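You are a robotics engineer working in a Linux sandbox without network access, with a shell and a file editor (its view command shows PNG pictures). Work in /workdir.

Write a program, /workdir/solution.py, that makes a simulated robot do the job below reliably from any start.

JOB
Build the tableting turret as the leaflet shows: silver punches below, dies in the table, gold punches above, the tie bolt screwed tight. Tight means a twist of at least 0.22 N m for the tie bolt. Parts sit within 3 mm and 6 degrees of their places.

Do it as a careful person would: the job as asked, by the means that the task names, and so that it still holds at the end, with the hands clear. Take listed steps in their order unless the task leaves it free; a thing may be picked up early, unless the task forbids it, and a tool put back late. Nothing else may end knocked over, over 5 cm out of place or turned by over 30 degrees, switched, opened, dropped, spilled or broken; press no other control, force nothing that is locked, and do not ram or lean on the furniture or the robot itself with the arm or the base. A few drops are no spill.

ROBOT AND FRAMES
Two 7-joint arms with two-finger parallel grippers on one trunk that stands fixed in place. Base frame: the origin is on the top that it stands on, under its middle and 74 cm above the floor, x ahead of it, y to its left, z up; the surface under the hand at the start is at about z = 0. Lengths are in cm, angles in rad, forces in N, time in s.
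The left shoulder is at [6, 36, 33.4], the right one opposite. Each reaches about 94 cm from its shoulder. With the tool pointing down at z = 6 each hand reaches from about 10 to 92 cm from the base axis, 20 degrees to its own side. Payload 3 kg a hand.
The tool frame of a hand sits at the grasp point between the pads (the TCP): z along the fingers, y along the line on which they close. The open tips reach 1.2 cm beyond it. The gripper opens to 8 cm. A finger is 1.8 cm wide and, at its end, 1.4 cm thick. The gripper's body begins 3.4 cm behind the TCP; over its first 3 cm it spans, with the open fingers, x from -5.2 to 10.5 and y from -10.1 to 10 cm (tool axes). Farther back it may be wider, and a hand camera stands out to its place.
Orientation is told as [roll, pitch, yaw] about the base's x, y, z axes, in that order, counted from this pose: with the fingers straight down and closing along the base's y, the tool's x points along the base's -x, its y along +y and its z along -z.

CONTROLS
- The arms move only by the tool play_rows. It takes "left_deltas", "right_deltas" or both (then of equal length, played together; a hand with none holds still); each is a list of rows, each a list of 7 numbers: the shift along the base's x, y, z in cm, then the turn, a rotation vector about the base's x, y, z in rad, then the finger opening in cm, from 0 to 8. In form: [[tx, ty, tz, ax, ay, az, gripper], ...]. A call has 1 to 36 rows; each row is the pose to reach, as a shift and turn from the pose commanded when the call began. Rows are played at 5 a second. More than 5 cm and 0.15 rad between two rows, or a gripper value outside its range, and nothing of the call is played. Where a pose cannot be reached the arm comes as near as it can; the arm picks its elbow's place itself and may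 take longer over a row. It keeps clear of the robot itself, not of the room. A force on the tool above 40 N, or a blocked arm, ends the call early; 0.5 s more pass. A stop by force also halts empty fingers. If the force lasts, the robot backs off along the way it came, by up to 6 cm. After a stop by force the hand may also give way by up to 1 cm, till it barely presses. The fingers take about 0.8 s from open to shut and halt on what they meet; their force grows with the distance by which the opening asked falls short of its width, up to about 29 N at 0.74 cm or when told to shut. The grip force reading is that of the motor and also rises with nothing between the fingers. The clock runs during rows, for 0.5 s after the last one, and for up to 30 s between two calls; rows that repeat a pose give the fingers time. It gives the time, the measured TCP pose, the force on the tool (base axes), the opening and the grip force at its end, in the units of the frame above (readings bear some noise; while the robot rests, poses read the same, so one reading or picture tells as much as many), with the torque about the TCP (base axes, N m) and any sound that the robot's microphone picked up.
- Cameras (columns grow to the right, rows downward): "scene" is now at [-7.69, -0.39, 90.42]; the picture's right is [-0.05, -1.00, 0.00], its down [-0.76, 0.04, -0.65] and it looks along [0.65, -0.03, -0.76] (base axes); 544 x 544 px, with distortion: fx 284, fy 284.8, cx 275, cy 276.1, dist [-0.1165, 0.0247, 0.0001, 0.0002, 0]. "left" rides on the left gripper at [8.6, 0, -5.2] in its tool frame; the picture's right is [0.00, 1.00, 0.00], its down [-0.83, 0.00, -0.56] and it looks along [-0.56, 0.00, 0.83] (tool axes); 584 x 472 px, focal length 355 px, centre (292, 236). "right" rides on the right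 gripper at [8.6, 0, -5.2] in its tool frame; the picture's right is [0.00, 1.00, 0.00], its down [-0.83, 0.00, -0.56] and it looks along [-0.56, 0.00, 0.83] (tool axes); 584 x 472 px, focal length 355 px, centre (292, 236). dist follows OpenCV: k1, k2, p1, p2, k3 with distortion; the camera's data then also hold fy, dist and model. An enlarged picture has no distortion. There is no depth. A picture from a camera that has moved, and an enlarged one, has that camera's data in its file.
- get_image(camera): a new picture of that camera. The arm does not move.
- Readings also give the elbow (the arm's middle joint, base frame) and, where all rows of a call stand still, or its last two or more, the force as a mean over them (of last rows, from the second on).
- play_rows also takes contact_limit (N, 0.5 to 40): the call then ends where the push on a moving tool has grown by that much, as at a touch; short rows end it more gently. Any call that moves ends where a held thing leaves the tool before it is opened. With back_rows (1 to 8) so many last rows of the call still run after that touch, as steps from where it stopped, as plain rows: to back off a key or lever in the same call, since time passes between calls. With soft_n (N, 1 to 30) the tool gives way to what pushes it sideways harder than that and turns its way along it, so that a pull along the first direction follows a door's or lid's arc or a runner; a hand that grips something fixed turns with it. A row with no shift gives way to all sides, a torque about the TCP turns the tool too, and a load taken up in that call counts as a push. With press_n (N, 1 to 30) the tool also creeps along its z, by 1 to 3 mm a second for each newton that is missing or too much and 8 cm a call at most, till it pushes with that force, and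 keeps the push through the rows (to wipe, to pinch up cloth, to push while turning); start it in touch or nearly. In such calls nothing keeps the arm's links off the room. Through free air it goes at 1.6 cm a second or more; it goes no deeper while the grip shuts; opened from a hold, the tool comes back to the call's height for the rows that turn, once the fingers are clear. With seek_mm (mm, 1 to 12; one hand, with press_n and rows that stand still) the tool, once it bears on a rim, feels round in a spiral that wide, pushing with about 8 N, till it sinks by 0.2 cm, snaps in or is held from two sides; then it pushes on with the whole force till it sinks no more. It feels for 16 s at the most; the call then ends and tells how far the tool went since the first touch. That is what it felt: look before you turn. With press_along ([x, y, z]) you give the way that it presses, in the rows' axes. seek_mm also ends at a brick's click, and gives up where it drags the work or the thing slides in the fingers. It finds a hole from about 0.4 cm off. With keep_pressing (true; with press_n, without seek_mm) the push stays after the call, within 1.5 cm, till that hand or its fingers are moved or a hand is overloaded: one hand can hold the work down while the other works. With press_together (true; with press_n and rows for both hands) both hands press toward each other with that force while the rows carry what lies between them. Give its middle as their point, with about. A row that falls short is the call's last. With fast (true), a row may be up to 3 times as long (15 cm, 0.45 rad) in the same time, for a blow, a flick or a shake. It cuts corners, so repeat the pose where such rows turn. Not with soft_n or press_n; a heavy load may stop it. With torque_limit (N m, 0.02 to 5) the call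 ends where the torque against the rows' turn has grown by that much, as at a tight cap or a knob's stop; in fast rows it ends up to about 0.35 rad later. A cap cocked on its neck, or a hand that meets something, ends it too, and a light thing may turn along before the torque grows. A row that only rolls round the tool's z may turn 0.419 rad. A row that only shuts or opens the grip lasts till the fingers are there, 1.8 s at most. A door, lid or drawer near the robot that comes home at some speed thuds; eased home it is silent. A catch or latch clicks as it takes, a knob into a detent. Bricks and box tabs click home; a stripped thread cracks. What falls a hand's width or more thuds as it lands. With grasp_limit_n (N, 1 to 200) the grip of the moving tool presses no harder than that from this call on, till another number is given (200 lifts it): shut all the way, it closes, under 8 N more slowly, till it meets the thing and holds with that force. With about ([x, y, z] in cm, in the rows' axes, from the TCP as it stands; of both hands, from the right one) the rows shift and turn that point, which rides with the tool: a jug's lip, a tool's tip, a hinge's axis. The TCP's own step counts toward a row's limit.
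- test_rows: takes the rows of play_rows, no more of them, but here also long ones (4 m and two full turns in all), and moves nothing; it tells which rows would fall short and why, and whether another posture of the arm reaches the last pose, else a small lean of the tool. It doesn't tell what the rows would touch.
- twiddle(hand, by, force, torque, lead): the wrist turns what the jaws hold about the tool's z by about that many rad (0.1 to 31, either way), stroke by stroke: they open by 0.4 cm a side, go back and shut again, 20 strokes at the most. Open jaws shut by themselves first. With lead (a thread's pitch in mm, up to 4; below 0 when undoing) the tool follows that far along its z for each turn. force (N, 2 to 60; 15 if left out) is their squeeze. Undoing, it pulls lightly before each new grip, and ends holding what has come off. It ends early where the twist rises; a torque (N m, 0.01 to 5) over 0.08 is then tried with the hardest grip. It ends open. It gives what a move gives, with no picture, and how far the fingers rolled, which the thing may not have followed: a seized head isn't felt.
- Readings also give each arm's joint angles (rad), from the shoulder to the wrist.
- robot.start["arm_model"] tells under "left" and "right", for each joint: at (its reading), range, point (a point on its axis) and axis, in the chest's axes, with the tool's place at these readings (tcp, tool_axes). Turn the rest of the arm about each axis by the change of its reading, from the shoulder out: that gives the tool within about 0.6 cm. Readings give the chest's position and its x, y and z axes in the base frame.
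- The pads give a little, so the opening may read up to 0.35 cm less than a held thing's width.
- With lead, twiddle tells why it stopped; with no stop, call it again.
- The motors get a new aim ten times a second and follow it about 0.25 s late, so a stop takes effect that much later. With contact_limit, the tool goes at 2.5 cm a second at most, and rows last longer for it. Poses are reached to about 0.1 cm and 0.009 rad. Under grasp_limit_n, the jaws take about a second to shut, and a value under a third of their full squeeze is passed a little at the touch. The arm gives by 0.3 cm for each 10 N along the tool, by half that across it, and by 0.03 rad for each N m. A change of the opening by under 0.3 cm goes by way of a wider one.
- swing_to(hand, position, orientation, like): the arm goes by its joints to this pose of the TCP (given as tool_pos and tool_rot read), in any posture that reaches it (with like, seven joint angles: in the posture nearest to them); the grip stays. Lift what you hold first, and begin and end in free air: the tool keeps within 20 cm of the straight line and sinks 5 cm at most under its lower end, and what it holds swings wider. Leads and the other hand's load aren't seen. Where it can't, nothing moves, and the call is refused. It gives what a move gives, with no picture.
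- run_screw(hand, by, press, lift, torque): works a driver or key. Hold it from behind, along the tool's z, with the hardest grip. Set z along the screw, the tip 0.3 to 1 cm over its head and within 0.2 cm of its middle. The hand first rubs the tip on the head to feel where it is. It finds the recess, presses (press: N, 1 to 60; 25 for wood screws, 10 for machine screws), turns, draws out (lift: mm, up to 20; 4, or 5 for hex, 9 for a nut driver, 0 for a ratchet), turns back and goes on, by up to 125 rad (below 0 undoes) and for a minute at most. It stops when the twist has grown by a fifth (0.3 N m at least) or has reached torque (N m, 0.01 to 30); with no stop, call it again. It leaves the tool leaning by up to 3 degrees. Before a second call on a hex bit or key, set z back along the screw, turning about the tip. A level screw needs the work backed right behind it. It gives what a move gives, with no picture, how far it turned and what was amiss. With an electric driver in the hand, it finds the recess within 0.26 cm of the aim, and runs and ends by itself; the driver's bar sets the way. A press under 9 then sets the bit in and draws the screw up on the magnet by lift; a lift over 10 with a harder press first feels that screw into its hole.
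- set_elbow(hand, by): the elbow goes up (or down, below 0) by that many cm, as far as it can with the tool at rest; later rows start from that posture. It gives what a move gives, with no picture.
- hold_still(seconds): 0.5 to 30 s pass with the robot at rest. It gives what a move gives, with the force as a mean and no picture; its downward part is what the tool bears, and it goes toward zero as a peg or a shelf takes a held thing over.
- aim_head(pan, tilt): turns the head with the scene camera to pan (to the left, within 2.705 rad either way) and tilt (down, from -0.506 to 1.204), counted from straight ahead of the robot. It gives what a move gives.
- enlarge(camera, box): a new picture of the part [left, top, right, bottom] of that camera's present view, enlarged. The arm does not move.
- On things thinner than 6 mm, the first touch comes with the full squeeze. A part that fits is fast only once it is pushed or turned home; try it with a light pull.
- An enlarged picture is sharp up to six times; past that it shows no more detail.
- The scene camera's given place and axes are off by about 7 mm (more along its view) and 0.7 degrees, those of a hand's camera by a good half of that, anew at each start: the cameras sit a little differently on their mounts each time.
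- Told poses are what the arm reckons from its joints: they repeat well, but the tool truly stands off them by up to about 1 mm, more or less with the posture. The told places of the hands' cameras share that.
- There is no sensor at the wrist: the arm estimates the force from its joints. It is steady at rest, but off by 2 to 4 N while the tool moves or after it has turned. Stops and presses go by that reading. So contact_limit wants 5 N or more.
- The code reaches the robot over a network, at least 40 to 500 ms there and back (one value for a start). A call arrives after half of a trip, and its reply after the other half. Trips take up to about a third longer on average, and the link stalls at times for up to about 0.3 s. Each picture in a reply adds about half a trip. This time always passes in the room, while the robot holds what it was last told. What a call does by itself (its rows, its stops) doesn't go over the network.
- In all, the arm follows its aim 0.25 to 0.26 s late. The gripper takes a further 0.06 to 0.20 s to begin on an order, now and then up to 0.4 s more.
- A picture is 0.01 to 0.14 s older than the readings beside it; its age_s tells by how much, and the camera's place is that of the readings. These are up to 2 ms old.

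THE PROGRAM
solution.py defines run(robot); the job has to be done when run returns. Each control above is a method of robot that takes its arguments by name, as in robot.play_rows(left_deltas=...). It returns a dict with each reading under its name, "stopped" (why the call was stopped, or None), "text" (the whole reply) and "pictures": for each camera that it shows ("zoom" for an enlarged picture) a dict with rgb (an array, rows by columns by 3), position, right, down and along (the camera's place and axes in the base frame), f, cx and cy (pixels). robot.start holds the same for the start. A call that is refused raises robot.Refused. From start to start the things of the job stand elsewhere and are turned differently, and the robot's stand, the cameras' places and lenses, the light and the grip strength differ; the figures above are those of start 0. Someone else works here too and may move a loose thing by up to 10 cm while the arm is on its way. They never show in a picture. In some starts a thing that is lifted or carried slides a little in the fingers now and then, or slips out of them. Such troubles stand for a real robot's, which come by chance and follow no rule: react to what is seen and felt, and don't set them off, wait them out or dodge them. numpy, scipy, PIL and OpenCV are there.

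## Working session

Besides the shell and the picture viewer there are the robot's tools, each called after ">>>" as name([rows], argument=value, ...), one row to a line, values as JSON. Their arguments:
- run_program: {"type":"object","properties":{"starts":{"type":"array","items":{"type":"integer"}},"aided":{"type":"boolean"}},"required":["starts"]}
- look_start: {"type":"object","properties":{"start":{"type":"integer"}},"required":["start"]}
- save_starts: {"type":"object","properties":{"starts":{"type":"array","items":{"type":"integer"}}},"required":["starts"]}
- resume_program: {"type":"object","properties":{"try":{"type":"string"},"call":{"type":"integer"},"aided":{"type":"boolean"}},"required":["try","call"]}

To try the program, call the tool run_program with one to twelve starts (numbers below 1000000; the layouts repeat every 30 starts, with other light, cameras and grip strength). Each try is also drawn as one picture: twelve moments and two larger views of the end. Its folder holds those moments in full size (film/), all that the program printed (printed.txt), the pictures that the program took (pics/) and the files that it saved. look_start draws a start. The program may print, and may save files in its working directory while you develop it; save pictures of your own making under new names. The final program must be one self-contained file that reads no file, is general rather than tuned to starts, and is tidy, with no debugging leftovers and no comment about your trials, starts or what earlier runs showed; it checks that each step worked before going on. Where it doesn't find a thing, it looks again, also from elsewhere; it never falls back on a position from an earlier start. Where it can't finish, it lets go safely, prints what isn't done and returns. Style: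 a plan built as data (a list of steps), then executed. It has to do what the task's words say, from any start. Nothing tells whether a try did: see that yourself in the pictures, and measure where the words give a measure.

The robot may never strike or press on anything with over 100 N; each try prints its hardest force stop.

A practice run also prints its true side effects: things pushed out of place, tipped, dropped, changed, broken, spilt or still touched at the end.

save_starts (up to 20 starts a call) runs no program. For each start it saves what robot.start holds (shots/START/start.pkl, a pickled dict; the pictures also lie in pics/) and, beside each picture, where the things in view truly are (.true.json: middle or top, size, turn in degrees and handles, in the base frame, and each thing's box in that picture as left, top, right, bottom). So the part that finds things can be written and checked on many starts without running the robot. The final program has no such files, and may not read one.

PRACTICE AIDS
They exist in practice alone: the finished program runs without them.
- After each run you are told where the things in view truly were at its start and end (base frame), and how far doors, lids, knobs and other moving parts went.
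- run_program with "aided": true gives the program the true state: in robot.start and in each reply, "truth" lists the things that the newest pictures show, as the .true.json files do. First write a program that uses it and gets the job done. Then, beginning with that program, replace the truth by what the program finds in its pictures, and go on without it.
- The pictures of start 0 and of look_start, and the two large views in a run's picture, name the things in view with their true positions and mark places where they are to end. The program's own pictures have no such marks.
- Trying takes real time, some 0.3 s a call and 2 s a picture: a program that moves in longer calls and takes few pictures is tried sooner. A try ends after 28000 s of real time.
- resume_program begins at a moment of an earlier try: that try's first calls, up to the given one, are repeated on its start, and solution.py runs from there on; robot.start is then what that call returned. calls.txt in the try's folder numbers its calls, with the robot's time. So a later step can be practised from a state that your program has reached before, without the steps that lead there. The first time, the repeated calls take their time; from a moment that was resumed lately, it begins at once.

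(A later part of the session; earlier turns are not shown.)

```bash
cd /workdir; cat src/h_job.py
```

```text
# ---------------------------------------------------------------- the work

BOLT_PITCH_MM, BOLT_TRAVEL, BOLT_TORQUE = 1.25, 0.52, 0.38
SEEK_ON_RIM_MM, SEEK_INSIDE_MM = 4, 2
DRAG_LIFT = 0.5
NUDGES, SHOVES = (4.0, 6.5), (5.0, 9.0, 13.0, 17.0)     # how far a part is pushed sideways, and a rod lengthwise
AWKWARD, RELAY_COST = 5.0, 1.0                  # a grasp that costs more is weighed against taking the part twice
ROOM_TO_WORK = 17.0         # nothing is put down this near to the turret's axis
UPRIGHT_REACH, TILTED_REACH = 76.0, 82.5        # from a shoulder, for work on top of the turret


class Job:
    """The skills with which the turret is built."""

    def __init__(self, robot):
        self.scene = Scene(robot)
        self.arms, self.things = self.scene.arms, self.scene.things
        self.surveyed = self.tight = False
        self.site = None            # where the turret is built
        self.failures = 0           # how often the present step has gone wrong
        self.random = np.random.default_rng(0)

    @property
    def base(self):
        return self.scene.base

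    def loose(self, kind):
        return [thing for thing in self.scene.all(kind) if thing.host is not self.base]

    def due(self, kind):
        """The parts of a kind that may be fitted next: any loose one, unless one is astray on the turret."""
        strays = [thing for thing in self.loose(kind) if norm((thing.pose - self.base.pose)[:2, 3]) < BASE.radius]
        return strays or self.loose(kind)

    def above(self, kind):
        """The parts in the turret that come after this kind."""
        return self.scene.seated(*list(SEATS)[list(SEATS).index(kind) + 1:])

    def seats(self, kind):
        """The open seats for a kind of part, the farthest first."""
        side = np.sign(sum(thing.middle[1] for thing in self.loose(kind)))
        return sorted(self.scene.open_seats(kind), key=lambda place: place.pose[:2, 3] @ [-1, 0.5 * side])

    # -- choosing

    def takings(self, thing, things=None):
        """Each arm's ratings for taking a part, shuffled a little once a step has failed again."""
        others = [other for other in things or self.things if other is not thing]
        ratings = {arm: rate_taking(arm, thing, others) for arm in self.arms}
        for costs, _ in ratings.values():
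            chance = self.random.random(costs.shape) + self.random.random((len(costs), 1))
            costs += 0.6 * max(self.failures - 1, 0) * chance
        return ratings

    def leavings(self, place, *parts):
        return {arm: rate_leaving(arm, HOLDS[parts[0].kind], place, arm.obstacles(*parts)) for arm in self.arms}

    def awkwardness(self, thing, spots):
        """How hard a part would be to take from each of these spots on the bench."""
        room = np.min([other.distance(spots + z * Z) for other in self.things if other is not thing for z in (0.3, 8)],
                      axis=0) - thing.kind.radius
        reach = np.array([norm((spots - arm.kinematics.shoulder)[:, :2], axis=1) for arm in self.arms])
        costs = 0.5 * (np.abs(reach - 58) - 16).clip(0).min(0) - room.clip(0, 10)
        return np.where(room < 1, np.inf, costs + (ROOM_TO_WORK - norm(spots - self.site, axis=1)).clip(0))

    def resting_places(self, thing):
        """Free places where a part can be put down and taken up anew, the handiest first."""
        spots = spots_in(self.scene.zone + [[6, 10], [-6, -10]], 2)
        spots = spots[norm(spots - self.site, axis=1) > ROOM_TO_WORK]
        costs = self.awkwardness(thing, spots) + 0.05 * norm(spots - thing.middle, axis=1)
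        rests = [] if thing.kind in (BOLT, UPPER) else [pose()]
        rests += [turn(angle * Z) @ lying(thing.kind) for angle in around(4) if thing.kind not in PLATES]
        places = [Place(pose(spot) @ rest) for spot in spots[cheapest(spots, costs, 8, 10)] for rest in rests
                  if clearance(Thing(thing.kind, pose(spot) @ rest), self.scene.solid(thing)) > 1]
        holes = self.scene.open_slots(thing.kind)
        return holes + places if thing.kind is UPPER else places + holes

    def relay(self, thing, takings, leavings=None):
        """A grasp and a resting place for a part, such that it can go on from there to be left so; or None."""
        for place in self.resting_places(thing) if possible(takings) else []:
            grasp = carrying_grasp(thing.kind, takings, self.leavings(place, thing), False)
            if grasp and leavings:
                others = [other for other in self.things if other is not thing]
                retakings = self.takings(Thing(thing.kind, place.pose, place), others)
                onward = carrying_grasp(thing.kind, retakings, leavings, thing.kind in PLATES)
                grasp = onward and replace(grasp, cost=grasp.cost + RELAY_COST + onward.cost)
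            if grasp:
                return grasp, place
        return None

    def choose(self, kind):
        """The part to be moved next, its grasp, and the seat or resting place that it goes to; or None."""
        parts = {thing: self.takings(thing) for thing in self.due(kind)}
        parts = {thing: takings for thing, takings in parts.items() if possible(takings)}
        for seat in self.seats(kind) if parts else []:
            leavings = self.leavings(seat, *parts)
            grasps = {thing: carrying_grasp(kind, takings, leavings, kind in PLATES)
                      for thing, takings in parts.items() if possible(leavings)}
            for thing in sorted(grasps, key=lambda part: (bool(part.host), grasps[part].cost if grasps[part] else 99)):
                ways = [(grasps[thing], seat)] if grasps[thing] else []
                if not ways or grasps[thing].cost > AWKWARD:
                    ways += filter(None, [self.relay(thing, parts[thing], leavings)])
                if ways:
                    return thing, *min(ways, key=lambda way: way[0].cost)
        return None

    def foresee(self, move):
        """With the base moved so: the parts that no hand could take in their turn, and the seats that want a relay."""
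        things = [thing for thing in self.things if thing is not self.base] + [Thing(BASE, pose(move) @ self.base.pose)]
        stranded, remote = [], []
        for kind in SEATS:
            takings = {part: self.takings(part, things) for part in self.loose(kind) if not part.host}
            takers = [arm for arm in self.arms if any(possible({arm: rating[arm]}) for rating in takings.values())]
            stranded += [part for part in takings if not possible(takings[part])]
            things = [thing for thing in things if thing not in self.loose(kind)]
            for seat in self.seats(kind):
                seat = Place(pose(move) @ seat.pose, None, seat.depth)
                if takers and not possible({arm: rate_leaving(arm, HOLDS[kind], seat, things) for arm in takers}):
                    remote.append(seat)
                things.append(Thing(kind, seat.pose))
        return stranded, remote

    def in_the_way(self, thing, move):
        """The things that a part would run into if it slid so."""
        stops = [replace(thing, pose=pose(share * move + 0.1 * Z) @ thing.pose) for share in np.linspace(0, 1, 9)]
        rooms = {other: [clearance(stop, [other]) for stop in stops] for other in self.scene.solid(thing)}
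        return [other for other, room in rooms.items() if min(room) < min(room[0] - 0.05, 0.5)]

    # -- handling

    def take(self, thing, grasp, lift):
        arm, hold = grasp.arm, grasp.hold
        DEBUG("take", thing.kind.name, r2(thing.middle, 1), arm.name, "cost", r2(grasp.cost), "w", hold.width, "tilt", round(180 - np.degrees(lean(hold.tool))))
        arm.opening = max(arm.opening, hold.opening)
        arm.travel(grasp.posture)
        self.scene.confirm(thing, arm.picture(), 0.45)
        goal = thing.pose @ hold.tool
        arm.opening = hold.opening
        if not (arm.line(goal @ pose(-4 * Z), 4) and arm.line(goal, contact_limit=10)):
            if norm((goal - arm.tool)[:3, 3]) > 0.4:
                arm.shunned.append(arm.q)
                raise Trouble(f"the {arm.name} hand did not get to the {thing.kind.name}", thing)
        arm.fingers(0)
        DEBUG("   shut", arm.width, "err", r2((arm.tool - goal)[:3, 3]), "F", r2(arm.force, 1))
        if abs(arm.width - hold.width) > 0.4:
            raise Trouble(f"the fingers did not close on the {thing.kind.name}", thing)
        tool = inv(thing.pose) @ arm.tool
        centred = tool @ pose((inv(tool) @ hold.tool)[:3, 3] * Y)
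        arm.held, arm.hold, arm.grip = thing, hold, pose(centred[:3, 3], hold.tool[:3, :3])
        thing.place = None
        if not arm.line(pose(lift * Z) @ arm.aim, 6):
            raise Trouble(f"the {thing.kind.name} did not come up")

    def hover(self, arm, place):
        """Carries the held part to above a place, and returns the spin with which it is to be left there."""
        thing = arm.held
        costs, postures = (rated[0] for rated in rate_leaving(arm, [arm.hold], place, arm.obstacles()))
        costs += 1.5 * arm.effort(postures[:, 2])
        if thing.kind in PLATES and place.host:
            costs[np.arange(len(SPINS)) % (len(SPINS) // 4) > 0] = np.inf
        if np.isinf(costs.min()):
            raise Trouble(f"there is no room to put the {thing.kind.name} down")
        DEBUG("   put", r2(place.pose[:3, 3], 1), "cost", r2(costs.min()))
        arm.travel(postures[costs.argmin(), 2])
        return SPINS[costs.argmin()]

    def put(self, arm, place):
        thing = arm.held
        for _ in range(2):
            spin, picture = self.hover(arm, place), arm.picture()
            if self.scene.confirm_grip(arm, picture):
                break
        host = self.scene.all(SEATS[thing.kind].guide)[0] if place.host is self.base else place.host
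        if host:
            self.scene.confirm_host(host, [picture])
        self.lower(arm, place.pose @ spin @ arm.grip, place.depth, min(arm.hold.short, place.depth))
        self.release(arm)
        thing.pose, picture = place.pose @ spin, arm.picture()
        if host:
            thing.place = place
            self.scene.confirm_host(thing if thing.kind in PLATES else host, [picture])
            self.scene.confirm_rest(thing, [picture])
        else:
            self.scene.confirm(thing, picture, 0.9)

    def lower(self, arm, goal, depth, short):
        """Lowers the held part until it bears or is so much short of its goal, feeling for the hole if need be."""
        def above(height):
            return pose(height * Z) @ goal

        arm.line(above(depth + 1.6), 5)
        end, seeks = short or -0.4, []
        while True:
            for height, speed in ((max(depth - 0.7, end), 1.0), (end, 2.0)):
                if arm.aim[2, 3] > goal[2, 3] + height + 0.05 and not arm.line(above(height), speed, contact_limit=8):
                    break
            height = arm.tool[2, 3] - goal[2, 3]
            DEBUG("   lowered; left", r2(height - short), "err", r2((arm.tool - goal)[:2, 3]), "F", r2(arm.force, 1))
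            seeks.append(SEEK_ON_RIM_MM if height > max(depth - 0.8, 1.0) else SEEK_INSIDE_MM)
            if height < short + 0.3 or not depth or (seeks.count(SEEK_INSIDE_MM) > 1 and height < 0.62 * depth):
                return
            if len(seeks) > 2:
                raise Trouble(f"the {arm.held.kind.name} did not go in")
            arm.stay(3, press_n=10, seek_mm=seeks[-1], press_along=[0, 0, -1])
            arm.aim, drift = arm.tool, (arm.tool - goal)[:3, 3] * [1, 1, 0]
            if norm(drift) > 0.8:
                raise Trouble(f"the {arm.held.kind.name} slid past its hole")
            goal = pose(drift) @ goal

    def release(self, arm):
        arm.held = None
        arm.fingers(arm.hold.opening)
        arm.line(arm.aim @ pose(-STAND_OFF * Z))

    def move(self, thing, grasp, place):
        self.take(thing, grasp, lift_of(thing, self.scene.solid(thing)))
        self.put(grasp.arm, place)

    def put_aside(self, thing):
        """Carries a part to a handier place, and tells whether a hand could do that."""
        relay = self.relay(thing, self.takings(thing))
        if relay:
            self.move(thing, *relay)
        return bool(relay)

    def set_down(self, arm):
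        """Puts the held part at a resting place; failing that, lowers it until it bears and lets go."""
        thing = arm.held
        if thing is not self.base and self.failures < 3:
            arm.line(pose(lift_of(thing, arm.obstacles()) * Z) @ arm.aim, contact_limit=15)
            for place in self.resting_places(thing)[self.failures:]:
                if possible({arm: rate_leaving(arm, [arm.hold], place, arm.obstacles())}):
                    return self.put(arm, place)
        self.scene.lost.append(thing)
        arm.line(pose(-thing.pose[2, 3] * Z) @ arm.tool, contact_limit=8)
        self.release(arm)

    def drag(self, thing, move):
        """Slides a part straight along the bench, and tells whether a hand could do that."""
        choices, ratings = HOLDS[thing.kind], {}
        for arm in self.arms:
            stops = [pose(share * move) @ thing.pose for share in np.linspace(0, 1, 5)]
            costs, postures = map(np.array, zip(*[
                rate_holds(arm, choices, [stop] * len(choices), stop, arm.obstacles(thing)) for stop in stops]))
            costs[:, np.abs(np.diff(postures[..., 1, :], axis=0)).max((0, 3)) > 0.7] = np.inf
            ratings[arm] = costs.max(0) + [[hold.cost] for hold in choices], postures[0]
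        grasp = cheapest_grasp(choices, ratings)
        if grasp:
            arm = grasp.arm
            self.take(thing, grasp, DRAG_LIFT)
            DEBUG('   drag', r2(move[:2], 1))
            arm.line(pose(move) @ arm.aim, 2.5, contact_limit=20)
            arm.line(pose(-DRAG_LIFT * Z) @ arm.aim, 1)
            self.release(arm)
            thing.pose = pose(thing.pose[:3, 3] * [1, 1, 0]) @ turn(heading(thing.pose) * Z)
            self.scene.confirm(thing, arm.picture(), 0.9)
        return bool(grasp)

    def pushes(self, thing):
        """Ways to push a die or a lying rod into the open, the best first: first point, direction and length."""
        axis, ways = unit(thing.pose[:3, 2] * [1, 1, 0]), SPINS[:, :3, 0]
        pushes = [(thing.middle, way, length, 1) for way in ways for length in NUDGES]
        if thing.kind in RODS:
            ends = apply(thing.pose, [1.5 * Z, (thing.kind.height - 1) * Z])
            pushes = [(end, way, length, 1) for end, way in zip(ends, (axis, -axis)) for length in SHOVES]
            pushes += [(end, way, length, 0.5) for end in ends for way in ways[np.abs(ways @ axis) < 0.55]
                       for length in NUDGES]
        moves = np.array([share * length * way for _, way, length, share in pushes] + [0 * X])
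        costs = self.awkwardness(thing, thing.middle * [1, 1, 0] + moves) + 0.1 * norm(moves, axis=1)
        for index in np.argsort(costs)[:np.sum(costs < costs[-1])]:
            spot, way, length, share = pushes[index]
            for gap in () if self.in_the_way(thing, share * moves[index]) else (1.6, 1.1):
                DEBUG("   push", r2(spot), r2(way), length, share)
                yield (spot + (thing.distance(spot[None] - 2 * way)[0] - 2 - gap) * way) * [1, 1, 0], way, length

    def nudge(self, thing):
        """Pushes a part that cannot be taken with the shut fingers, and tells whether a hand could do that."""
        balls, others = hand_balls(0), self.arms[0].obstacles(thing)
        tools = np.array([pose((0.15 - hand_room(view, balls, [])) * Z) @ view for view in VIEWS])
        tools = tools[tools[:, 2, 3] < 1.8]
        for start, way, length in self.pushes(thing):
            stops = [(0, HOVER + 1), *((on, 0) for on in np.linspace(0, length, int(2 + length / 3))),
                     (length - 0.3, HOVER + 1)]
            paths = np.stack([pose(start + on * way + up * Z) @ turn(np.arctan2(way[1], way[0]) * Z) @ tools
                              for on, up in stops], axis=1)
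            paths = paths[hand_room(paths[:, 1], balls, others + [thing]) > 0.1]
            paths = paths[hand_room(paths, balls, others).min(1) > 0]
            rated = [(arm, *arm.rate(paths, others)) for arm in self.arms]
            arm, rating, postures = min(rated, key=lambda option: option[1].min(initial=np.inf))
            if np.isfinite(rating).any():
                DEBUG('   drag nudge', r2(start), r2(way), length, r2(rating.min()))
                arm.fingers(0)
                arm.travel(postures[rating.argmin(), 0])
                arm.line(paths[rating.argmin(), 1], 2, contact_limit=10)
                arm.line(paths[rating.argmin(), -2], 2, contact_limit=10)
                arm.line(pose((HOVER + 1) * Z - 0.3 * way) @ arm.aim, 4)
                thing.pose = pose(0.7 * length * way) @ thing.pose
                self.scene.find(thing)
                return True
        return False

    # -- the steps

    def free_hands(self):
        for arm in self.arms:
            if arm.held:
                self.set_down(arm)
            if not arm.opening:
                arm.fingers(max(arm.width + PLAY, 3))
            if hand_room(arm.tool, arm.balls(), self.scene.solid()) < 1:
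                arm.line(arm.aim @ pose(-5 * Z))

    def find_parts(self):
        if not self.surveyed:
            self.scene.survey()
            self.surveyed = True
        self.scene.find()

    def bring_base_within_reach(self):
        """Slides the base as little as lets a hand stand upright over it and leaves the loose parts within reach."""
        if self.scene.seated(*SEATS) or (self.site is not None and norm(self.base.pose[:3, 3] - self.site) < 1.5):
            return
        moves = spots_in([[-20, -20], [4, 20]], 0.5)
        sites, loose = self.base.pose[:3, 3] + moves, self.scene.all(TABLE, GUIDE, DIE, BOLT)
        near, far = np.sort([norm((sites - arm.kinematics.shoulder)[:, :2], axis=1) for arm in self.arms], axis=0)
        costs = 3 + norm(moves, axis=1) + 2 * (near - UPRIGHT_REACH + 2).clip(0)
        for other in self.scene.solid(self.base):
            costs[other.distance(sites + 0.8 * Z) < BASE.radius + 0.8] += 6 if other in loose else np.inf
        costs = np.where(moves.any(1), costs, 0) + np.where(near > UPRIGHT_REACH, np.inf, (far - TILTED_REACH).clip(0))
        options = []
        for index in cheapest(moves, costs, 3, 16):
            if not options or costs[index] < min(options)[0]:
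                stranded, remote = self.foresee(moves[index])
                DEBUG("site", r2(moves[index]), r2(costs[index]), [t.kind.name for t in stranded], len(remote))
                options.append((costs[index] + 8 * len(stranded) + 8 * len(remote), index))
        for _, index in sorted(options):
            self.site, blocking = sites[index], self.in_the_way(self.base, moves[index])
            if not moves[index].any() or (all(other in loose and self.put_aside(other) for other in blocking)
                                          and self.drag(self.base, moves[index])):
                return
        raise Trouble("the turret base cannot be brought within reach")

    def lay_out(self):
        """Moves aside the parts that the growing turret would put out of reach."""
        for thing in self.foresee(0 * X)[0]:
            self.put_aside(thing)

    def install(self, kind, count):
        """Seats parts of a kind until so many of them are in the turret."""
        for _ in range(6):
            if len(self.scene.seated(kind)) >= count or not self.advance(kind):
                break
        if len(self.scene.seated(kind)) < count:
            doubtful = [part for part in self.due(kind) if not part.host]
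            raise Trouble(f"no {kind.name} can be taken to its seat", *doubtful)

    def advance(self, kind):
        """Moves a part of this kind to its seat or to a handier place, and tells whether a hand could do that."""
        if not all(part.kind in PLATES and self.put_aside(part) for part in self.above(kind)[::-1]):
            return False
        choice = self.choose(kind) or self.turn_round(kind) and self.choose(kind)
        if choice:
            self.move(*choice)
        return bool(choice) or any(self.free(part) for part in self.due(kind) if not part.host)

    def free(self, part):
        """Gives a hemmed-in part more room by moving a loose neighbour or the part; tells whether that was done."""
        rooms = {other: clearance(part, [other]) for kind in SEATS for other in self.loose(kind)
                 if other is not part and not other.host}
        neighbours = [other for other in sorted(rooms, key=rooms.get) if rooms[other] < 4]
        return any(map(self.put_aside, neighbours + [part])) or (part.kind is DIE or not part.upright) and self.nudge(part)

    def turn_round(self, kind):
        """Counts the other face of each lying die as its top, and tells whether there is such a die."""
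        dies = [part for part in self.loose(kind) if kind is DIE and not part.upright]
        for die in dies:
            die.pose = die.pose @ pose(DIE.height * Z) @ turn(np.pi * X)
        return bool(dies)

    def inspect(self, *kinds):
        """Checks from two sides that the parts of these kinds sit right, unless later ones cover them already."""
        if not self.above(kinds[-1]):
            pictures = self.scene.close_ups(np.mean([part.middle for part in self.scene.seated(kinds[-1])], axis=0))
            for part in self.scene.all(*kinds):
                if part.kind in PLATES:
                    self.scene.confirm_host(part, pictures)
            for part in self.scene.seated(*kinds):
                self.scene.confirm_rest(part, pictures)

    def tighten(self):
        if self.tight:
            return
        bolt, = self.scene.all(BOLT)
        hold, options = holds(11.9, 3.5, (0,))[0], []
        for arm in self.arms:
            costs, postures = (rated[0] for rated in rate_leaving(arm, [hold], Place(bolt.pose), arm.obstacles(bolt)))
            costs += 0.3 * np.abs(postures[:, 1, 6] - (arm.kinematics.low[6] + arm.kinematics.high[6]) / 2)
            options.append((costs.clip(0, 9).mean(), costs.min(), arm, costs.argmin(), postures))
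        _, cost, arm, spin, postures = min(options, key=lambda option: option[0])
        if np.isinf(cost):
            raise Trouble("no hand can stand upright over the tie bolt")
        arm.travel(postures[spin, 0])
        self.scene.confirm_host(self.scene.all(GUIDE)[0], [arm.picture()])
        goal = bolt.pose @ SPINS[spin] @ hold.tool
        arm.opening = hold.opening
        if not (arm.line(goal @ pose(-2.5 * Z), 5) and arm.line(goal, contact_limit=10)):
            raise Trouble("the hand did not get to the tie bolt's knob", bolt)
        for _ in range(4):
            reply = arm.call("twiddle", hand=arm.name, by=31, force=15, torque=BOLT_TORQUE, lead=BOLT_PITCH_MM)
            if reply["stopped"]:
                break
        arm.aim, arm.opening = arm.tool, max(float(arm.width), hold.opening)
        arm.line(pose(STAND_OFF * Z) @ arm.aim)
        if "torque" not in str(reply["stopped"]):
            raise Trouble("the tie bolt did not come tight")
        bolt.pose = pose(-BOLT_TRAVEL * Z) @ bolt.place.pose
        self.tight = self.scene.rests(bolt, [arm.picture()]) or self.scene.rests(bolt, self.scene.close_ups(goal[:3, 3]))
        if not self.tight:
            raise Trouble("the tie bolt is not screwed down")

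    def stand_clear(self):
        for arm in self.arms:
            arm.park()


# ---------------------------------------------------------------- the plan

@dataclass(frozen=True)
class Step:
    what: str
    skill: callable
    arguments: tuple = ()


def fitting(kind):
    count = SEATS[kind].count
    return [Step(f"fit {kind.name} {k} of {count}" if count > 1 else f"fit the {kind.name}", Job.install, (kind, k))
            for k in range(1, count + 1)]


FREE_HANDS = Step("free the hands", Job.free_hands)
PLAN = [
    FREE_HANDS,
    Step("find the parts", Job.find_parts),
    Step("bring the turret base within reach", Job.bring_base_within_reach),
    Step("lay out the parts within reach", Job.lay_out),
    *fitting(LOWER),
    Step("check the lower punches", Job.inspect, (BASE, LOWER)),
    *fitting(TABLE),
    Step("check the die table over the punches", Job.inspect, (LOWER, TABLE)),
    *fitting(DIE),
    Step("check the dies", Job.inspect, (TABLE, DIE)),
    *fitting(GUIDE),
    *fitting(BOLT),
    Step("screw the tie bolt tight", Job.tighten),
    *fitting(UPPER),
    Step("check the upper punches", Job.inspect, (GUIDE, UPPER)),
]
WIND_DOWN = [FREE_HANDS, Step("take the hands clear", Job.stand_clear)]
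TRIES = 6


def carry_out(job, plan):
    """Does the steps in their order and returns those that are not done.

    A step that is done already does nothing, so after trouble the plan is gone through from its beginning.
    """
    failures, done, step = Counter(), set(), plan[0]
    while failures[step] < TRIES:
        try:
            for step in plan:
                job.failures = failures[step]
                DEBUG_STEP(job, step, done)
                step.skill(job, *step.arguments)
                done.add(step)
            return []
        except Trouble as trouble:
            print(f"{step.what}: {trouble}")
            job.scene.lost += trouble.lost
            failures[step] += 1
            DEBUG("TROUBLE", trouble, keep(job, step))
    return [other for other in plan if other is step or other not in done]


def run(robot):
    job = Job(robot)
    undone = carry_out(job, PLAN) + carry_out(job, WIND_DOWN)
    print("Not done: " + "; ".join(step.what for step in undone) if undone else "The turret is built.")
```

```bash
cd /workdir; cat src/e_motion.py src/f_grasp.py
```

```text
# ---------------------------------------------------------------- moving

HAND_MARGIN, ARM_MARGIN, SWING_MARGIN, OTHER_ARM_MARGIN = 0.3, 0.6, 3.0, 4.5
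SWIVELS = (0.0, 0.3, -0.35, 0.6, -0.7, 0.85, 1.1)
SIDESTEPS = np.array([pose((out * np.cos(a), out * np.sin(a), rise)) @ turn(spin * Z)
                      for out, rise, spin in ((1, 3, 0), (3, 2, 0), (3, 7, 0), (8, 4, 0), (5, 9, 0.4), (5, 9, -0.4))
                      for a in around(6)])
JOINT_WEIGHTS = np.array([3, 3, 2, 2, 1, 1, 0.5])


def gaps(centres, radii, things):
    """The room round each ball, to the bench and to these things, as far as it matters."""
    radii = np.broadcast_to(radii, centres.shape[:-1])
    room = np.minimum(centres[..., 2] - radii, SWING_MARGIN)
    for thing in things:
        near = norm(centres - thing.middle, axis=-1) - radii < thing.kind.size + SWING_MARGIN
        if near.any():
            room[near] = np.minimum(room[near], thing.distance(centres[near]) - radii[near])
    return room


def hand_balls(opening, load=None, hold=None):
    """Balls in the tool frame for the hand, and for a thing of the kind load that it holds so."""
    balls = [finger_balls(opening), HAND_BALLS + [0, 0, 0, HAND_MARGIN]]
    if load:
        balls.append(np.c_[apply(inv(hold.tool), load.balls[:, :3]), load.balls[:, 3]])
    return np.vstack(balls)


def hand_room(tools, balls, things):
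    return gaps(apply(tools, balls[:, :3]), balls[:, 3], things).min(-1)


class Arm:
    """One arm with its hand and camera."""

    def __init__(self, name, robot, things):
        self.name, self.robot, self.things = name, robot, things
        self.kinematics = Kinematics(robot.start["arm_model"][name], robot.start["chest position"])
        self.side = self.kinematics.side
        self.other = None
        self.held, self.hold = None, None       # the thing in the hand, and the hold that was chosen for it
        self.grip = None                        # the tool's very pose in that thing's frame
        self.shunned = []                       # postures that the arm refused, or in which it met something
        self.read(robot.start)
        self.aim, self.opening = self.tool, 8.0
        self.lens = Lens(robot.start["pictures"][name], self.tool)
        self.parking = self.kinematics.solve([pose((40, 52 * self.side, 45)) @ DOWN])[0][0]

    def read(self, reply):
        position, angles, self.q, self.force, self.width = (
            np.array(reply[f"{self.name}_{key}"], float)
            for key in ("tool_pos", "tool_rot", "joint angles", "contact_force", "width"))
        self.tool = pose(position, Rotation.from_euler("xyz", angles).as_matrix()) @ DOWN

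    def call(self, control, **arguments):
        try:
            reply = getattr(self.robot, control)(**arguments)
        except self.robot.Refused as refusal:
            self.shunned += [arguments["like"]] if "like" in arguments else []
            raise Trouble(f"the {self.name} arm refused: {refusal}") from None
        self.read(reply)
        self.other.read(reply)
        if self.held:
            thing, before = self.held, self.held.middle
            thing.pose = self.tool @ inv(self.grip)
            if self.width < min(self.hold.width - 0.5, 0.7 * self.hold.width):
                self.held, thing.pose = None, pose((0.6 * before + 0.4 * thing.middle) * [1, 1, 0])
                raise Trouble(f"the {thing.kind.name} slipped out of the {self.name} hand", thing)
        return reply

    @property
    def parked(self):
        return norm((self.tool - self.kinematics.tool(self.parking[None])[0])[:3, 3]) < 1

    # -- where there is room

    def obstacles(self, *but):
        return [thing for thing in self.things if thing is not self.held and thing not in but]

    def balls(self):
        return hand_balls(max(self.opening, self.width), self.held and self.held.kind, self.hold)

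    def arm_room(self, q, things, other_q):
        """The room round the links in these postures: to the things, the other arm and the arm itself."""
        hand = apply(self.kinematics.tool(q), [(0, 0, 0), (0, 7, -7), (0, -7, -7), (7, 0, -7), (-3, 0, -13)])
        centres = np.concatenate([self.kinematics.balls(q), hand], axis=1)
        radii = np.r_[ARM_BALLS[:, 4], np.full(hand.shape[1], 5.0)]
        room = gaps(centres[:, OUTER:len(ARM_BALLS)], ARM_BALLS[OUTER:, 4] + ARM_MARGIN, things).min(1)
        other = np.r_[self.other.kinematics.balls(other_q[None])[0, 1::2],
                      apply(self.other.kinematics.tool(other_q[None])[0], [(0, 6, -5), (0, -6, -5)])]
        apart = norm(centres[:, OUTER:, None] - other, axis=-1).min(2) - radii[OUTER:] - 6 - OTHER_ARM_MARGIN
        folded = norm(hand[:, :, None] - centres[:, None, :OUTER + 1], axis=-1).min(2) - 13.5
        return np.minimum(room, np.minimum(apart.min(1), folded.min(1)))

    def aversion(self, q):
        """A cost for postures like those that went wrong; what went wrong twice is ruled out."""
        cost = 4 * np.exp(-(norm(q[..., None, :] - np.reshape(self.shunned, (-1, 7)), axis=-1) / 0.4) ** 2).sum(-1)
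        return np.where(cost < 5, cost, np.inf)

    def rate(self, paths, things):
        """For runs of tool poses (runs x poses x 4 x 4): what each costs the arm, and its postures."""
        count, length = paths.shape[:2]
        costs, postures = np.full(count, np.inf), np.zeros((count, length, 7))
        wrists = paths[..., :3, 3] - 21 * paths[..., :3, 2] - self.kinematics.shoulder
        for swivel in SWIVELS:
            runs = np.flatnonzero((costs > abs(swivel)) & (norm(wrists, axis=-1).max(1) < 81))
            if not len(runs):
                break
            q = np.zeros((len(runs), 0, 7))
            for k in range(length):
                step, ok = self.kinematics.solve(paths[runs, k], swivel, q[:, -1] if k else None)
                if k:
                    ok &= np.abs(step - q[:, -1]).max(1, initial=0) < 0.9
                runs, q = runs[ok], np.concatenate([q, step[:, None]], axis=1)[ok]
            room = self.arm_room(q.reshape(-1, 7), things, self.other.parking).reshape(-1, length).min(1)
            cost = abs(swivel) + (self.kinematics.strain(q) + self.aversion(q)).max(1) + tightness(room, 3)
            cost[room <= 0] = np.inf
            better = cost < costs[runs]
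            costs[runs[better]], postures[runs[better]] = cost[better], q[better]
        return costs, postures

    def rate_poses(self, tools):
        """What it costs to bring the empty hand to each of these poses, and the postures."""
        free = hand_room(tools, hand_balls(8), self.things) > 1.5
        costs, postures = np.full(len(tools), np.inf), np.zeros((len(tools), 1, 7))
        costs[free], postures[free] = self.rate(tools[free, None], self.things)
        return costs + self.effort(postures[:, 0]), postures[:, 0]

    def effort(self, postures):
        return 0.08 * norm((postures - self.q) * JOINT_WEIGHTS, axis=-1) + (0 if self.other.parked else 0.3)

    # -- going places

    def room(self, q):
        things = self.obstacles()
        return np.minimum(hand_room(self.kinematics.tool(q), self.balls(), things),
                          self.arm_room(q, things, self.other.q))

    def swing_is_free(self, start, end, slope):
        """Whether the way between two postures is free, with a margin that grows from both its ends."""
        q = np.linspace(start, end, int(6 + 25 * np.abs(end - start).max()))
        tools = self.kinematics.tool(q)
        ups = tools[:, 2, :3]
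        if self.held and norm(ups - unit(np.linspace(ups[0], ups[-1], len(q))), axis=1).max() > 0.2:
            return False
        room, aversion = self.room(q), self.aversion(q)
        if aversion.max() > aversion[[0, -1]].max() + 2:
            return False
        gone = np.r_[0, np.cumsum(norm(np.diff(tools[:, :3, 3], axis=0), axis=1))]
        needed = np.minimum(min(room[0], 0) + slope * gone, min(room[-1], 0) + slope * (gone[-1] - gone))
        inside = np.abs(tools[:, 1, 3]).max() < BENCH[1, 1] + (0 if self.held else 12)
        return inside and bool((room >= np.minimum(needed, 8 * slope) - 1e-6).all())

    def vias(self, goal):
        """Free postures above and beside the direct way to the goal posture, none of which tips a load."""
        shares = np.linspace(0, 1, 7)[:, None]
        postures = self.q + shares * (goal - self.q)
        tools, found = self.kinematics.tool(postures), []
        for q, tool, up in zip(postures, tools, unit((1 - shares) * tools[0, 2, :3] + shares * tools[-1, 2, :3])):
            level = pose(tool[:3, 3], (turn(np.cross(tool[:3, :3] @ up, Z)) @ tool)[:3, :3])
            outward = unit((tool[:3, 3] - self.kinematics.shoulder) * [1, 1, 0])
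            vias = [pose(rise * Z + out * (0.4 * rise + 3) * outward) @ level
                    for rise in (2, 7, 14, 23, 35) for out in (-1, 0, 1)]
            vias.append(pose(self.kinematics.shoulder + 45 * outward + 14 * Z, level[:3, :3]))
            found.append(self.kinematics.solve(vias, self.kinematics.swivel(q), q))
        for q, tool in zip(postures[[0, -1]], tools[[0, -1]]):
            vias = pose(tool[:3, 3]) @ SIDESTEPS @ pose(axes=tool[:3, :3])
            found.append(self.kinematics.solve(vias, self.kinematics.swivel(q), q))
        if not self.held:
            found.append(self.kinematics.solve([pose((x, y * self.side, 48)) @ DOWN for x in (35, 58) for y in (5, 36)]))
        return np.vstack([q[ok] for q, ok in found])

    def route(self, goal):
        """Postures that lead to the goal posture through free air, or None."""
        vias = self.vias(goal)
        for slope in (0.3, 0.12, 0.02):
            nodes = np.vstack([self.q, goal, vias[(self.room(vias) > 4 * slope) & (self.aversion(vias) < 1)]])
            lengths = norm((nodes[:, None] - nodes) * JOINT_WEIGHTS, axis=-1) + 0.5
            free = set()
            while True:
                before = csgraph.dijkstra(lengths, indices=0, return_predecessors=True)[1]
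                if before[1] < 0:
                    break
                way = [1]
                while way[0]:
                    way.insert(0, before[way[0]])
                for a, b in set(zip(way, way[1:])) - free:
                    if not self.swing_is_free(nodes[a], nodes[b], slope):
                        lengths[a, b] = lengths[b, a] = np.inf
                        break
                    free.add((a, b))
                else:
                    return nodes[way[1:]]
        return None

    def swing(self, goal):
        """Goes by the joints to a posture, in as many pieces as keep the tool near its straight way."""
        way = self.kinematics.tool(np.linspace(self.q, goal, 9))
        bow = way[:, :3, 3] - np.linspace(way[0, :3, 3], way[-1, :3, 3], 9)
        if norm(bow, axis=1).max() > 14 or bow[:, 2].min() < -3 or np.abs(goal - self.q).max() > 2.6:
            self.swing((self.q + goal) / 2)
            return self.swing(goal)
        reply = self.call("swing_to", hand=self.name, position=way[-1, :3, 3].tolist(),
                          orientation=roll_pitch_yaw(way[-1] @ DOWN), like=goal.tolist())
        self.arrive(way[-1], reply)
        if reply["stopped"]:
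            self.shunned.append(self.q)
            raise Trouble(f"the {self.name} arm was stopped on its way: {reply['stopped']}")

    def travel(self, goal):
        if np.abs(goal - self.q).max() < 0.005:
            return
        if goal is not self.parking:
            self.other.park()
        way = self.route(goal)
        if way is None:
            raise Trouble(f"there is no free way for the {self.name} arm")
        for posture in way:
            self.swing(posture)

    def park(self):
        if not self.parked:
            self.travel(self.parking)

    def arrive(self, goal, reply):
        """Notes the pose from which the next rows count, and tells whether the goal was reached."""
        reached = not reply["stopped"] and norm((goal - self.tool)[:3, 3]) < 0.4 + 0.03 * norm(self.force)
        self.aim = goal if reached else self.tool
        return reached

    def line(self, goal, speed=10.0, **options):
        """Moves the tool straight to a pose at so many cm a second, and tells whether it got there."""
        move = np.r_[(goal - self.aim)[:3, 3], rotvec(goal @ inv(self.aim))]
        count = int(np.clip(np.ceil(max(5 * norm(move[:3]) / speed, 10 * norm(move[3:]))), 1, 36))
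        rows = [[*(move * k / count).tolist(), self.opening] for k in range(1, count + 1)]
        return self.arrive(goal, self.call("play_rows", **{f"{self.name}_deltas": rows}, **options))

    def stay(self, count, **options):
        return self.call("play_rows", **{f"{self.name}_deltas": [[0.0] * 6 + [self.opening]] * count}, **options)

    def fingers(self, opening):
        self.opening = float(np.clip(opening, 0, 8))
        self.stay(2)

    def picture(self):
        return Picture(self.robot.get_image(camera=self.name)["pictures"][self.name], self.lens, self.width)


def tightness(room, weight):
    return weight * np.exp(-1.5 * np.maximum(room, 0))


# ---------------------------------------------------------------- choosing a grasp

SPINS = np.array([turn(angle * Z) for angle in around(24)])
STAND_OFF = 7.0             # from this far back the hand's camera has the grasp point in its middle
HOVER = 3.0                 # a held part waits this far above its hole
PLAY = 1.4                  # the fingers open this much wider than what they close on


@dataclass(eq=False)
class Hold:
    """A way to hold a part."""
    tool: np.ndarray            # the tool's pose in the part's frame
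    width: float
    cost: float = 0.0
    short: float = 0.0          # held so, the part has to be let go this far above its seat
    wide: float = 0.0           # the widest section that the fingers pass on their way
    hanging: bool = False       # bears the part only while that hangs straight down

    @property
    def opening(self):
        return max(self.width, self.wide) + PLAY


def holds(floor, width, degrees, cost=0.0, **more):
    """Holds across a round section, the fingers above the height floor, at these tilts of the tool."""
    return [Hold(pose((floor + 1.2 * np.cos(t) + 0.9 * abs(np.sin(t))) * Z) @ turn(t * Y) @ DOWN,
                 width, cost + 1.3 * abs(t), **more) for t in np.radians(degrees)]


def side_holds(height, width, past, degrees, cost=0.0, **more):
    """Holds from the side at this height, the fingers reaching so far past the part's axis."""
    return [Hold(pose((1.2 * np.sin(t) + np.sign(t) * (0.9 * abs(np.cos(t)) - past), 0, height)) @ turn(t * Y) @ DOWN,
                 width, cost + 0.5 * abs(np.cos(t)), **more) for t in np.radians(degrees)]


def shank_holds(heights, width, past):
    """Holds by which a rod that lies in a tight spot may still be got at."""
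    return [hold for height in heights for hold in side_holds(height, width, past, ACROSS, 3 + 0.3 * abs(height - 7))]


def face_hold(radius):
    """A hold on the two faces of a die that lies on its side, this far from its axis."""
    return Hold(pose((radius, 0, DIE.height / 2), np.transpose([-Y, Z, -X])), DIE.height, 5.0)


TILTS = (0, 15, 30, 45, -15, -30)
ACROSS = (60, 75, 90, 105, 120, -60, -75, -90, -105, -120)
HOLDS = {
    BASE: holds(9.6, 3.0, TILTS),
    TABLE: holds(4.3, 3.0, TILTS + (55,)) + side_holds(6.5, 3.0, 0.7, (30, 37, 45, 55), 2.0),
    GUIDE: holds(2.4, 3.0, TILTS + (55,)) + side_holds(4.0, 3.0, 0.7, (30, 37, 45, 55), 2.0),
    DIE: holds(1.2, 3.0, TILTS, short=1.2) + holds(0.3, 3.0, TILTS + (52,))
    + side_holds(1.7, 3.0, 1.2, (45, 55), 1.0) + side_holds(2.0, 3.0, 0.7, (30, 37, 45, 55), 2.0)
    + side_holds(1.1, 3.0, 1.0, (75, 90, 105), 4.0) + [face_hold(radius) for radius in (0.2, 1.0)],
    LOWER: holds(11.1, 1.1, TILTS, hanging=True) + side_holds(8.6, 1.9, 0.7, (45, 60, 75, 90, -45, -60), 1.5)
    + shank_holds((3, 6, 9), 1.9, 0.55),
    UPPER: holds(10.1, 1.9, (0,), wide=2.5, hanging=True) + holds(11.8, 2.5, TILTS, 0.3, hanging=True)
    + side_holds(10.3, 1.9, 0.7, (60, 75, 90, -60, -75), 1.5, wide=2.5, short=2.0)
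    + shank_holds((4.5, 7.5, 10.5), 1.9, 0.55),
    BOLT: holds(11.7, 3.5, TILTS) + side_holds(12.8, 3.5, 1.35, (45, -45) + ACROSS)
    + side_holds(9.6, 0.8, 1.1, (75, 90, 105, 120, -75, -90, -105, -120), 1.0, short=3.0)
    + side_holds(13.3, 3.5, 0.8, (30, 45, 60, -45), 3.0) + shank_holds((1.5, 3, 4.5, 7), 0.8, 0.4),
}


def rate_holds(arm, choices, places, lifted, things):
    """What it costs to take or leave a part at a place, for each hold and each spin about the part's axis.

    The postures are those before the grasp, at it and with the part in the lifted pose.
    """
    tools = np.array([place @ SPINS @ hold.tool for hold, place in zip(choices, places)])
    tops = np.array([lifted @ SPINS @ hold.tool for hold in choices])
    paths = np.stack([tools @ pose(-back * Z) for back in (STAND_OFF, 4, 2, 0)] + [(tools + tops) / 2, tops], axis=2)
    near = [thing for thing in things if thing.distance(paths[:, 0, 4, :3, 3]).min() < 35]
    room = np.zeros(tools.shape[:2])
    for hold, path, row in zip(choices, paths, room):
        balls = hand_balls(hold.opening)
        row[:] = hand_room(path[:, 3], balls, [])
        for stops in ([3], slice(None)):
            if (row > 0).any():
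                row[row > 0] = hand_room(path[row > 0][:, stops], balls, near).min(1)
    costs, postures = np.full(room.shape, np.inf), np.zeros(room.shape + (3, 7))
    costs[room > 0], postures[room > 0] = arm.rate(paths[room > 0][:, (0, 3, 5)], things)
    return costs + tightness(room, 0.6), postures


def lift_of(thing, things):
    """How far a part has to rise to come well clear of what it sits in."""
    heights = np.arange(0, 12, 0.1)
    column = thing.pose[:3, 3] + heights[:, None] * Z
    inside = np.any([other.distance(column) < 0 for other in things if other.kind in (*PLATES, *STOCK)], axis=0)
    return max(HOVER, 1.5 + heights[inside].max(initial=0))


def rate_taking(arm, thing, things):
    choices = HOLDS[thing.kind]
    lifted = pose(lift_of(thing, things) * Z) @ thing.pose
    costs, postures = rate_holds(arm, choices, [thing.pose] * len(choices), lifted, things)
    return costs + [[np.inf if hold.hanging and not thing.upright else hold.cost] for hold in choices], postures


def possible(ratings):
    return any(np.isfinite(costs).any() for costs, _ in ratings.values())


def rate_leaving(arm, choices, place, things):
    places = [pose(min(hold.short, place.depth) * Z) @ place.pose for hold in choices]
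    return rate_holds(arm, choices, places, pose((place.depth + HOVER) * Z) @ place.pose, things)


@dataclass
class Grasp:
    cost: float
    arm: Arm
    hold: Hold
    posture: np.ndarray


def cheapest_grasp(choices, ratings):
    """The best of the holds and spins that were rated for each arm, or None if there is none."""
    grasps = []
    for arm, (costs, postures) in ratings.items():
        costs = costs + arm.effort(postures[:, :, 0])
        index, spin = np.unravel_index(costs.argmin(), costs.shape)
        hold = replace(choices[index], tool=SPINS[spin] @ choices[index].tool)
        grasps.append(Grasp(costs[index, spin], arm, hold, postures[index, spin, 0]))
    return min((grasp for grasp in grasps if np.isfinite(grasp.cost)), key=lambda grasp: grasp.cost, default=None)


def carrying_grasp(kind, takings, leavings, keyed):
    """The cheapest grasp with which one arm can take a part and leave it; a keyed part fits by quarter turns."""
    misfit = np.where(keyed * (np.subtract.outer(*[np.arange(len(SPINS))] * 2) % (len(SPINS) // 4)), np.inf, 0)
    ratings = {}
    for arm, (take, before) in takings.items():
        leave, after = leavings[arm]
        carry = 0.12 * norm((before[:, :, None, 2] - after[:, None, :, 2]) * JOINT_WEIGHTS, axis=-1)
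        ratings[arm] = take + (carry + misfit + leave[:, None]).min(2), before
    return cheapest_grasp(HOLDS[kind], ratings)
```

```bash
cd /workdir; cat my/st.py my/ed.py my/build.sh my/dev.py; cat src/c_kin.py
```

```text
exec(open('/workdir/my/load.py').read()); exec(open('/workdir/my/spy.py').read())
class Null:
    start={'time':0}; Refused=KeyError
Spy(Null())
import re
def states(run): return {n:b for n,b in pickle.load(open(f'/workdir/runs/{run}/states.pkl','rb')).items()}
def patched(j):
    for a in j.arms: a.__dict__.setdefault('shunned',[])
    return j
def state_after(S,n): return patched(restore(S[min(k for k in S if k>=n)])[0])
def state_before(S,n): return patched(restore(S[max(k for k in S if k<=n)])[0])
def lines(run,pat): return [(int(l[1:].split()[0]),l) for l in open(f'/workdir/runs/{run}/debug.txt') if re.search(pat,l)]
def raw(t,pics,others):
    sc,sh=np.array([support(p,t,others) for p in pics]).T
    return sc@sh/max(sh.sum(),1e-6),sh
def redo(j,thing,pics,at):
    j.scene.close_ups=lambda p:pics
    if thing not in j.scene.lost: j.scene.lost.append(thing)
    return j.scene.examine(thing,Thing(thing.kind,pose(np.array(at)-thing.kind.height/2*Z)))
def fin(R): return {a.name[0]:{int(i):int(np.isfinite(c[i]).sum()) for i in np.flatnonzero(np.isfinite(c).any(1))} for a,(c,_) in R.items()}
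def hname(h): return (r2(h.tool[2,3],1),round(np.degrees(np.arctan2(-h.tool[0,2],-h.tool[2,2]))))
def sub(f,a,b,n=1):
    s=open(f).read(); assert a in s,(f,a); open(f,'w').write(s.replace(a,b,n))
def between(f,a,b,new):
    s=open(f).read(); i=s.index(a); j=s.index(b,i) if b else len(s); open(f,'w').write(s[:i]+new+s[j:])
A,B,C,D,E,F,G,H=['/workdir/src/'+n+'.py' for n in 'a_head b_things c_kin d_vision e_motion f_grasp g_scene h_job'.split()]
#!/bin/bash
cd /workdir; cat src/*.py "$@" > solution.py; python -c "import ast;ast.parse(open('solution.py').read())"


def run(robot,real=run):
    R=Spy(robot)
    try:
        if 'RESUME' in globals():
            global PLAN
            R.n=RESUME[0]; job,what=restore(base64.b64decode(RESUME[1])); PLAN=PLAN[:[s.what for s in PLAN].index(what)+RESUME[2]]
            DEBUG("calibrated",0,[(a.lens.error * [1, 1, 1, 100, 100, 100, 100]).round(2).tolist() for a in job.arms])
            Job.__init__=lambda s,r:s.__dict__.update(job.__dict__)
        real(R)
    except SystemExit as e: print('EXIT',e)
    finally: R.save()
# ---------------------------------------------------------------- the arm's geometry

# Balls (link, x, y, z, radius) that fill the right arm at zero joint angles, from its shoulder.
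ARM_BALLS = np.array([
    (0, 0, -7, 0, 6), (0, 0, -3, -7, 6), (0, 0, 0, -14, 5.7),
    (1, 0, 7, 0, 6), (1, 0, 3, 7, 6), (1, 0, 0, 13, 5.8), (1, 0, 0, 17.5, 5.7),
    (2, 0, 0, 22, 5.7), (2, 3.5, 2.5, 27, 6.2), (2, 8.25, 6, 31.6, 5.5), (2, 8.25, 2, 31.6, 5.7),
    (3, 8.25, -6, 31.6, 5.5), (3, 8.25, -2, 31.6, 5.7), (3, 3.5, -2.5, 36.5, 6.2), (3, 0, 0, 42, 5.7),
    (4, 0, 0, 46.5, 5.7), (4, 0, 2.5, 51, 5.2), (4, 0, 6.5, 56, 4), (4, 0, 8, 61, 4),
    (4, 0, 8.5, 66, 4.4), (4, 0, 8, 70, 5), (4, 0, 4, 70, 5),
    (5, 0, 0, 70, 5), (5, -4.5, 0, 69, 5.5), (5, -8.8, 0, 66.2, 4.8), (5, -8.8, 0, 71, 4.8)])
OUTER = 8                   # the balls from this one on stand clear of the arm's own pedestal

# Balls (x, y, z, radius) in the tool frame: the gripper's body, the box on its back, its camera, the flange.
HAND_BALLS = np.array(
    [(x, y, -4.4, 1.0) for x in (-1.0, 1.0) for y in np.linspace(-9.2, 9.2, 15)]
    + [(0, y, z, 2.25) for z in (-6.7, -9.4) for y in np.linspace(-8.1, 8.1, 9)] + [(0, 0, -8.2, 3.0)]
    + [(-4.3, y, z, 1.15) for y in (-0.8, 0.8) for z in (-5.8, -7.9)]
    + [(4.3, 0, -8.8, 1.0), (6.3, 0, -7.9, 1.0), (9.05, 0, -6.6, 2.0)]
    + [(0, 0, -13, 4.7), (0, 0, -17, 4.7), (0, -3.6, -12.6, 3.8), (0, 3.6, -12.6, 3.8)]
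    + [(x, y, -13, 2.0) for x in (-1.0, 1.0) for y in (-6.8, 6.8)])


def finger_balls(opening):
    """Balls that fill both fingers at this opening."""
    one = ([(x, y, z, 0.35) for x in (-0.55, 0.55) for y in (0.35, 1.05) for z in (0.85, 0.1, -0.65)]
           + [(x, y, z, 0.6) for x in (-0.45, 0.45) for y, z in ((1.4, -1.6), (2.0, -2.7))])
    return np.array([(x, side * (y + opening / 2), z, r) for x, y, z, r in one for side in (-1, 1)])


class Kinematics:
    """Forward and inverse kinematics of one arm, for many postures at once."""

    def __init__(self, model, chest):
        self.at = np.array(model["at"])
        self.low, self.high = np.array(model["range"]).T + [[0.05], [-0.05]]
        self.low[3], self.high[3] = 0.56, 2.94  # the elbow neither flips nor folds shut
        self.axis = unit(np.array(model["axis"]))
        self.point = np.array(model["point"]) + chest
        self.shoulder = self.point[0]
        self.side = np.sign(self.shoulder[1])
        axes = Rotation.from_matrix(np.array(model["tool_axes"]).T).as_matrix()
        self.tcp = pose(np.array(model["tcp"]) + chest, axes)
        self.skew = np.cross(np.eye(3), self.axis[:, None])
        self.link = ARM_BALLS[:, 0].astype(int)
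        upright = ARM_BALLS[:, 1:4] * [1, -self.side, 1] + self.shoulder
        self.centres = apply(inv(self.chain(np.zeros((1, 7)))[0, self.link]), upright[:, None])

    def chain(self, q):
        """How each link has moved since the model's readings: postures x 7 x 4 x 4."""
        angle = (q - self.at)[..., None, None]
        R = np.eye(3) + np.sin(angle) * self.skew + (1 - np.cos(angle)) * (self.skew @ self.skew)
        T = np.zeros(R.shape[:2] + (4, 4))
        T[..., :3, :3], T[..., 3, 3] = R, 1
        T[..., :3, 3] = self.point - (R @ self.point[..., None])[..., 0]
        for i in range(1, 7):
            T[:, i] = T[:, i - 1] @ T[:, i]
        return T

    def tool(self, q):
        return self.chain(q)[:, 6] @ self.tcp

    def balls(self, q):
        return apply(self.chain(q)[:, self.link], self.centres)[:, :, 0]

    def swivel(self, q):
        return np.arcsin(np.clip(-self.side * self.chain(q[None])[0, 3, 2, :3] @ self.axis[3], -1, 1))

    def strain(self, q):
        """A cost for postures near the ends of the joints' ranges, twisted, or turned to the robot's back."""
        ends = np.exp((self.low - q) / 0.15) + np.exp((q - self.high) / 0.15)
        return ends.sum(-1) + 0.1 * np.abs(q[..., 4]) + 2 * (np.abs(q[..., 0]) - 1.8).clip(0)

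    def solve(self, goals, swivel=0.0, like=None):
        """Postures for these tool poses with the elbow swung outward by swivel, and which of them hold."""
        goals = np.asarray(goals).reshape(-1, 4, 4)
        swivel = np.broadcast_to(swivel, len(goals))
        if like is None:
            q = np.tile([0, 0.2, 0, 1.9, 0, 1.0, 0], (len(goals), 1))
            way = goals[:, :3, 3] - 20 * goals[:, :3, 2] - self.shoulder
            q[:, 0] = np.arctan2(way[:, 1], way[:, 0]) * self.axis[0, 2]
        else:
            q = np.array(np.broadcast_to(like, (len(goals), 7)))
        busy = np.arange(len(goals))
        for _ in range(30):
            T = self.chain(q[busy])
            tool = T[:, 6] @ self.tcp
            axes = (T[:, :6, :3, :3] @ self.axis[:6, :, None])[..., 0]
            arms = tool[:, None, :3, 3] - apply(T[:, :6], self.point[:6, None])[:, :, 0]
            miss = np.hstack([(goals[busy, :3, 3] - tool[:, :3, 3]) / 30, goals[busy, :3, 2] - tool[:, :3, 2],
                              (-self.side * np.sin(swivel[busy]) - axes[:, 3, 2])[:, None]])
            tip = np.cross(axes, axes[:, 3:4])[..., 2:] * (np.arange(6) < 3)[:, None]
            J = np.concatenate([np.cross(axes, arms) / 30, np.cross(axes, tool[:, None, :3, 2]), tip], axis=2)
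            step = np.linalg.solve(J @ J.transpose(0, 2, 1) + 3e-4 * np.eye(6), J @ miss[..., None])[..., 0]
            step /= np.maximum(1, np.abs(step).max(axis=1, keepdims=True) / 0.4)
            q[busy, :6] = np.clip(q[busy, :6] + step, self.low[:6], self.high[:6])
            busy = busy[norm(miss, axis=1) > 5e-4]
            if not len(busy):
                break
        T = self.chain(q)
        have, want = (T[:, 6] @ self.tcp)[:, :3, 0], goals[:, :3, 0]
        roll = np.arctan2((np.cross(have, want) * (T[:, 6, :3, :3] @ self.axis[6])).sum(1), (have * want).sum(1))
        middle = (self.low[6] + self.high[6]) / 2
        q[:, 6] = middle + wrap(q[:, 6] + roll - middle)
        ok = (q[:, 6] > self.low[6]) & (q[:, 6] < self.high[6])
        ok[busy] = False
        return q, ok
```

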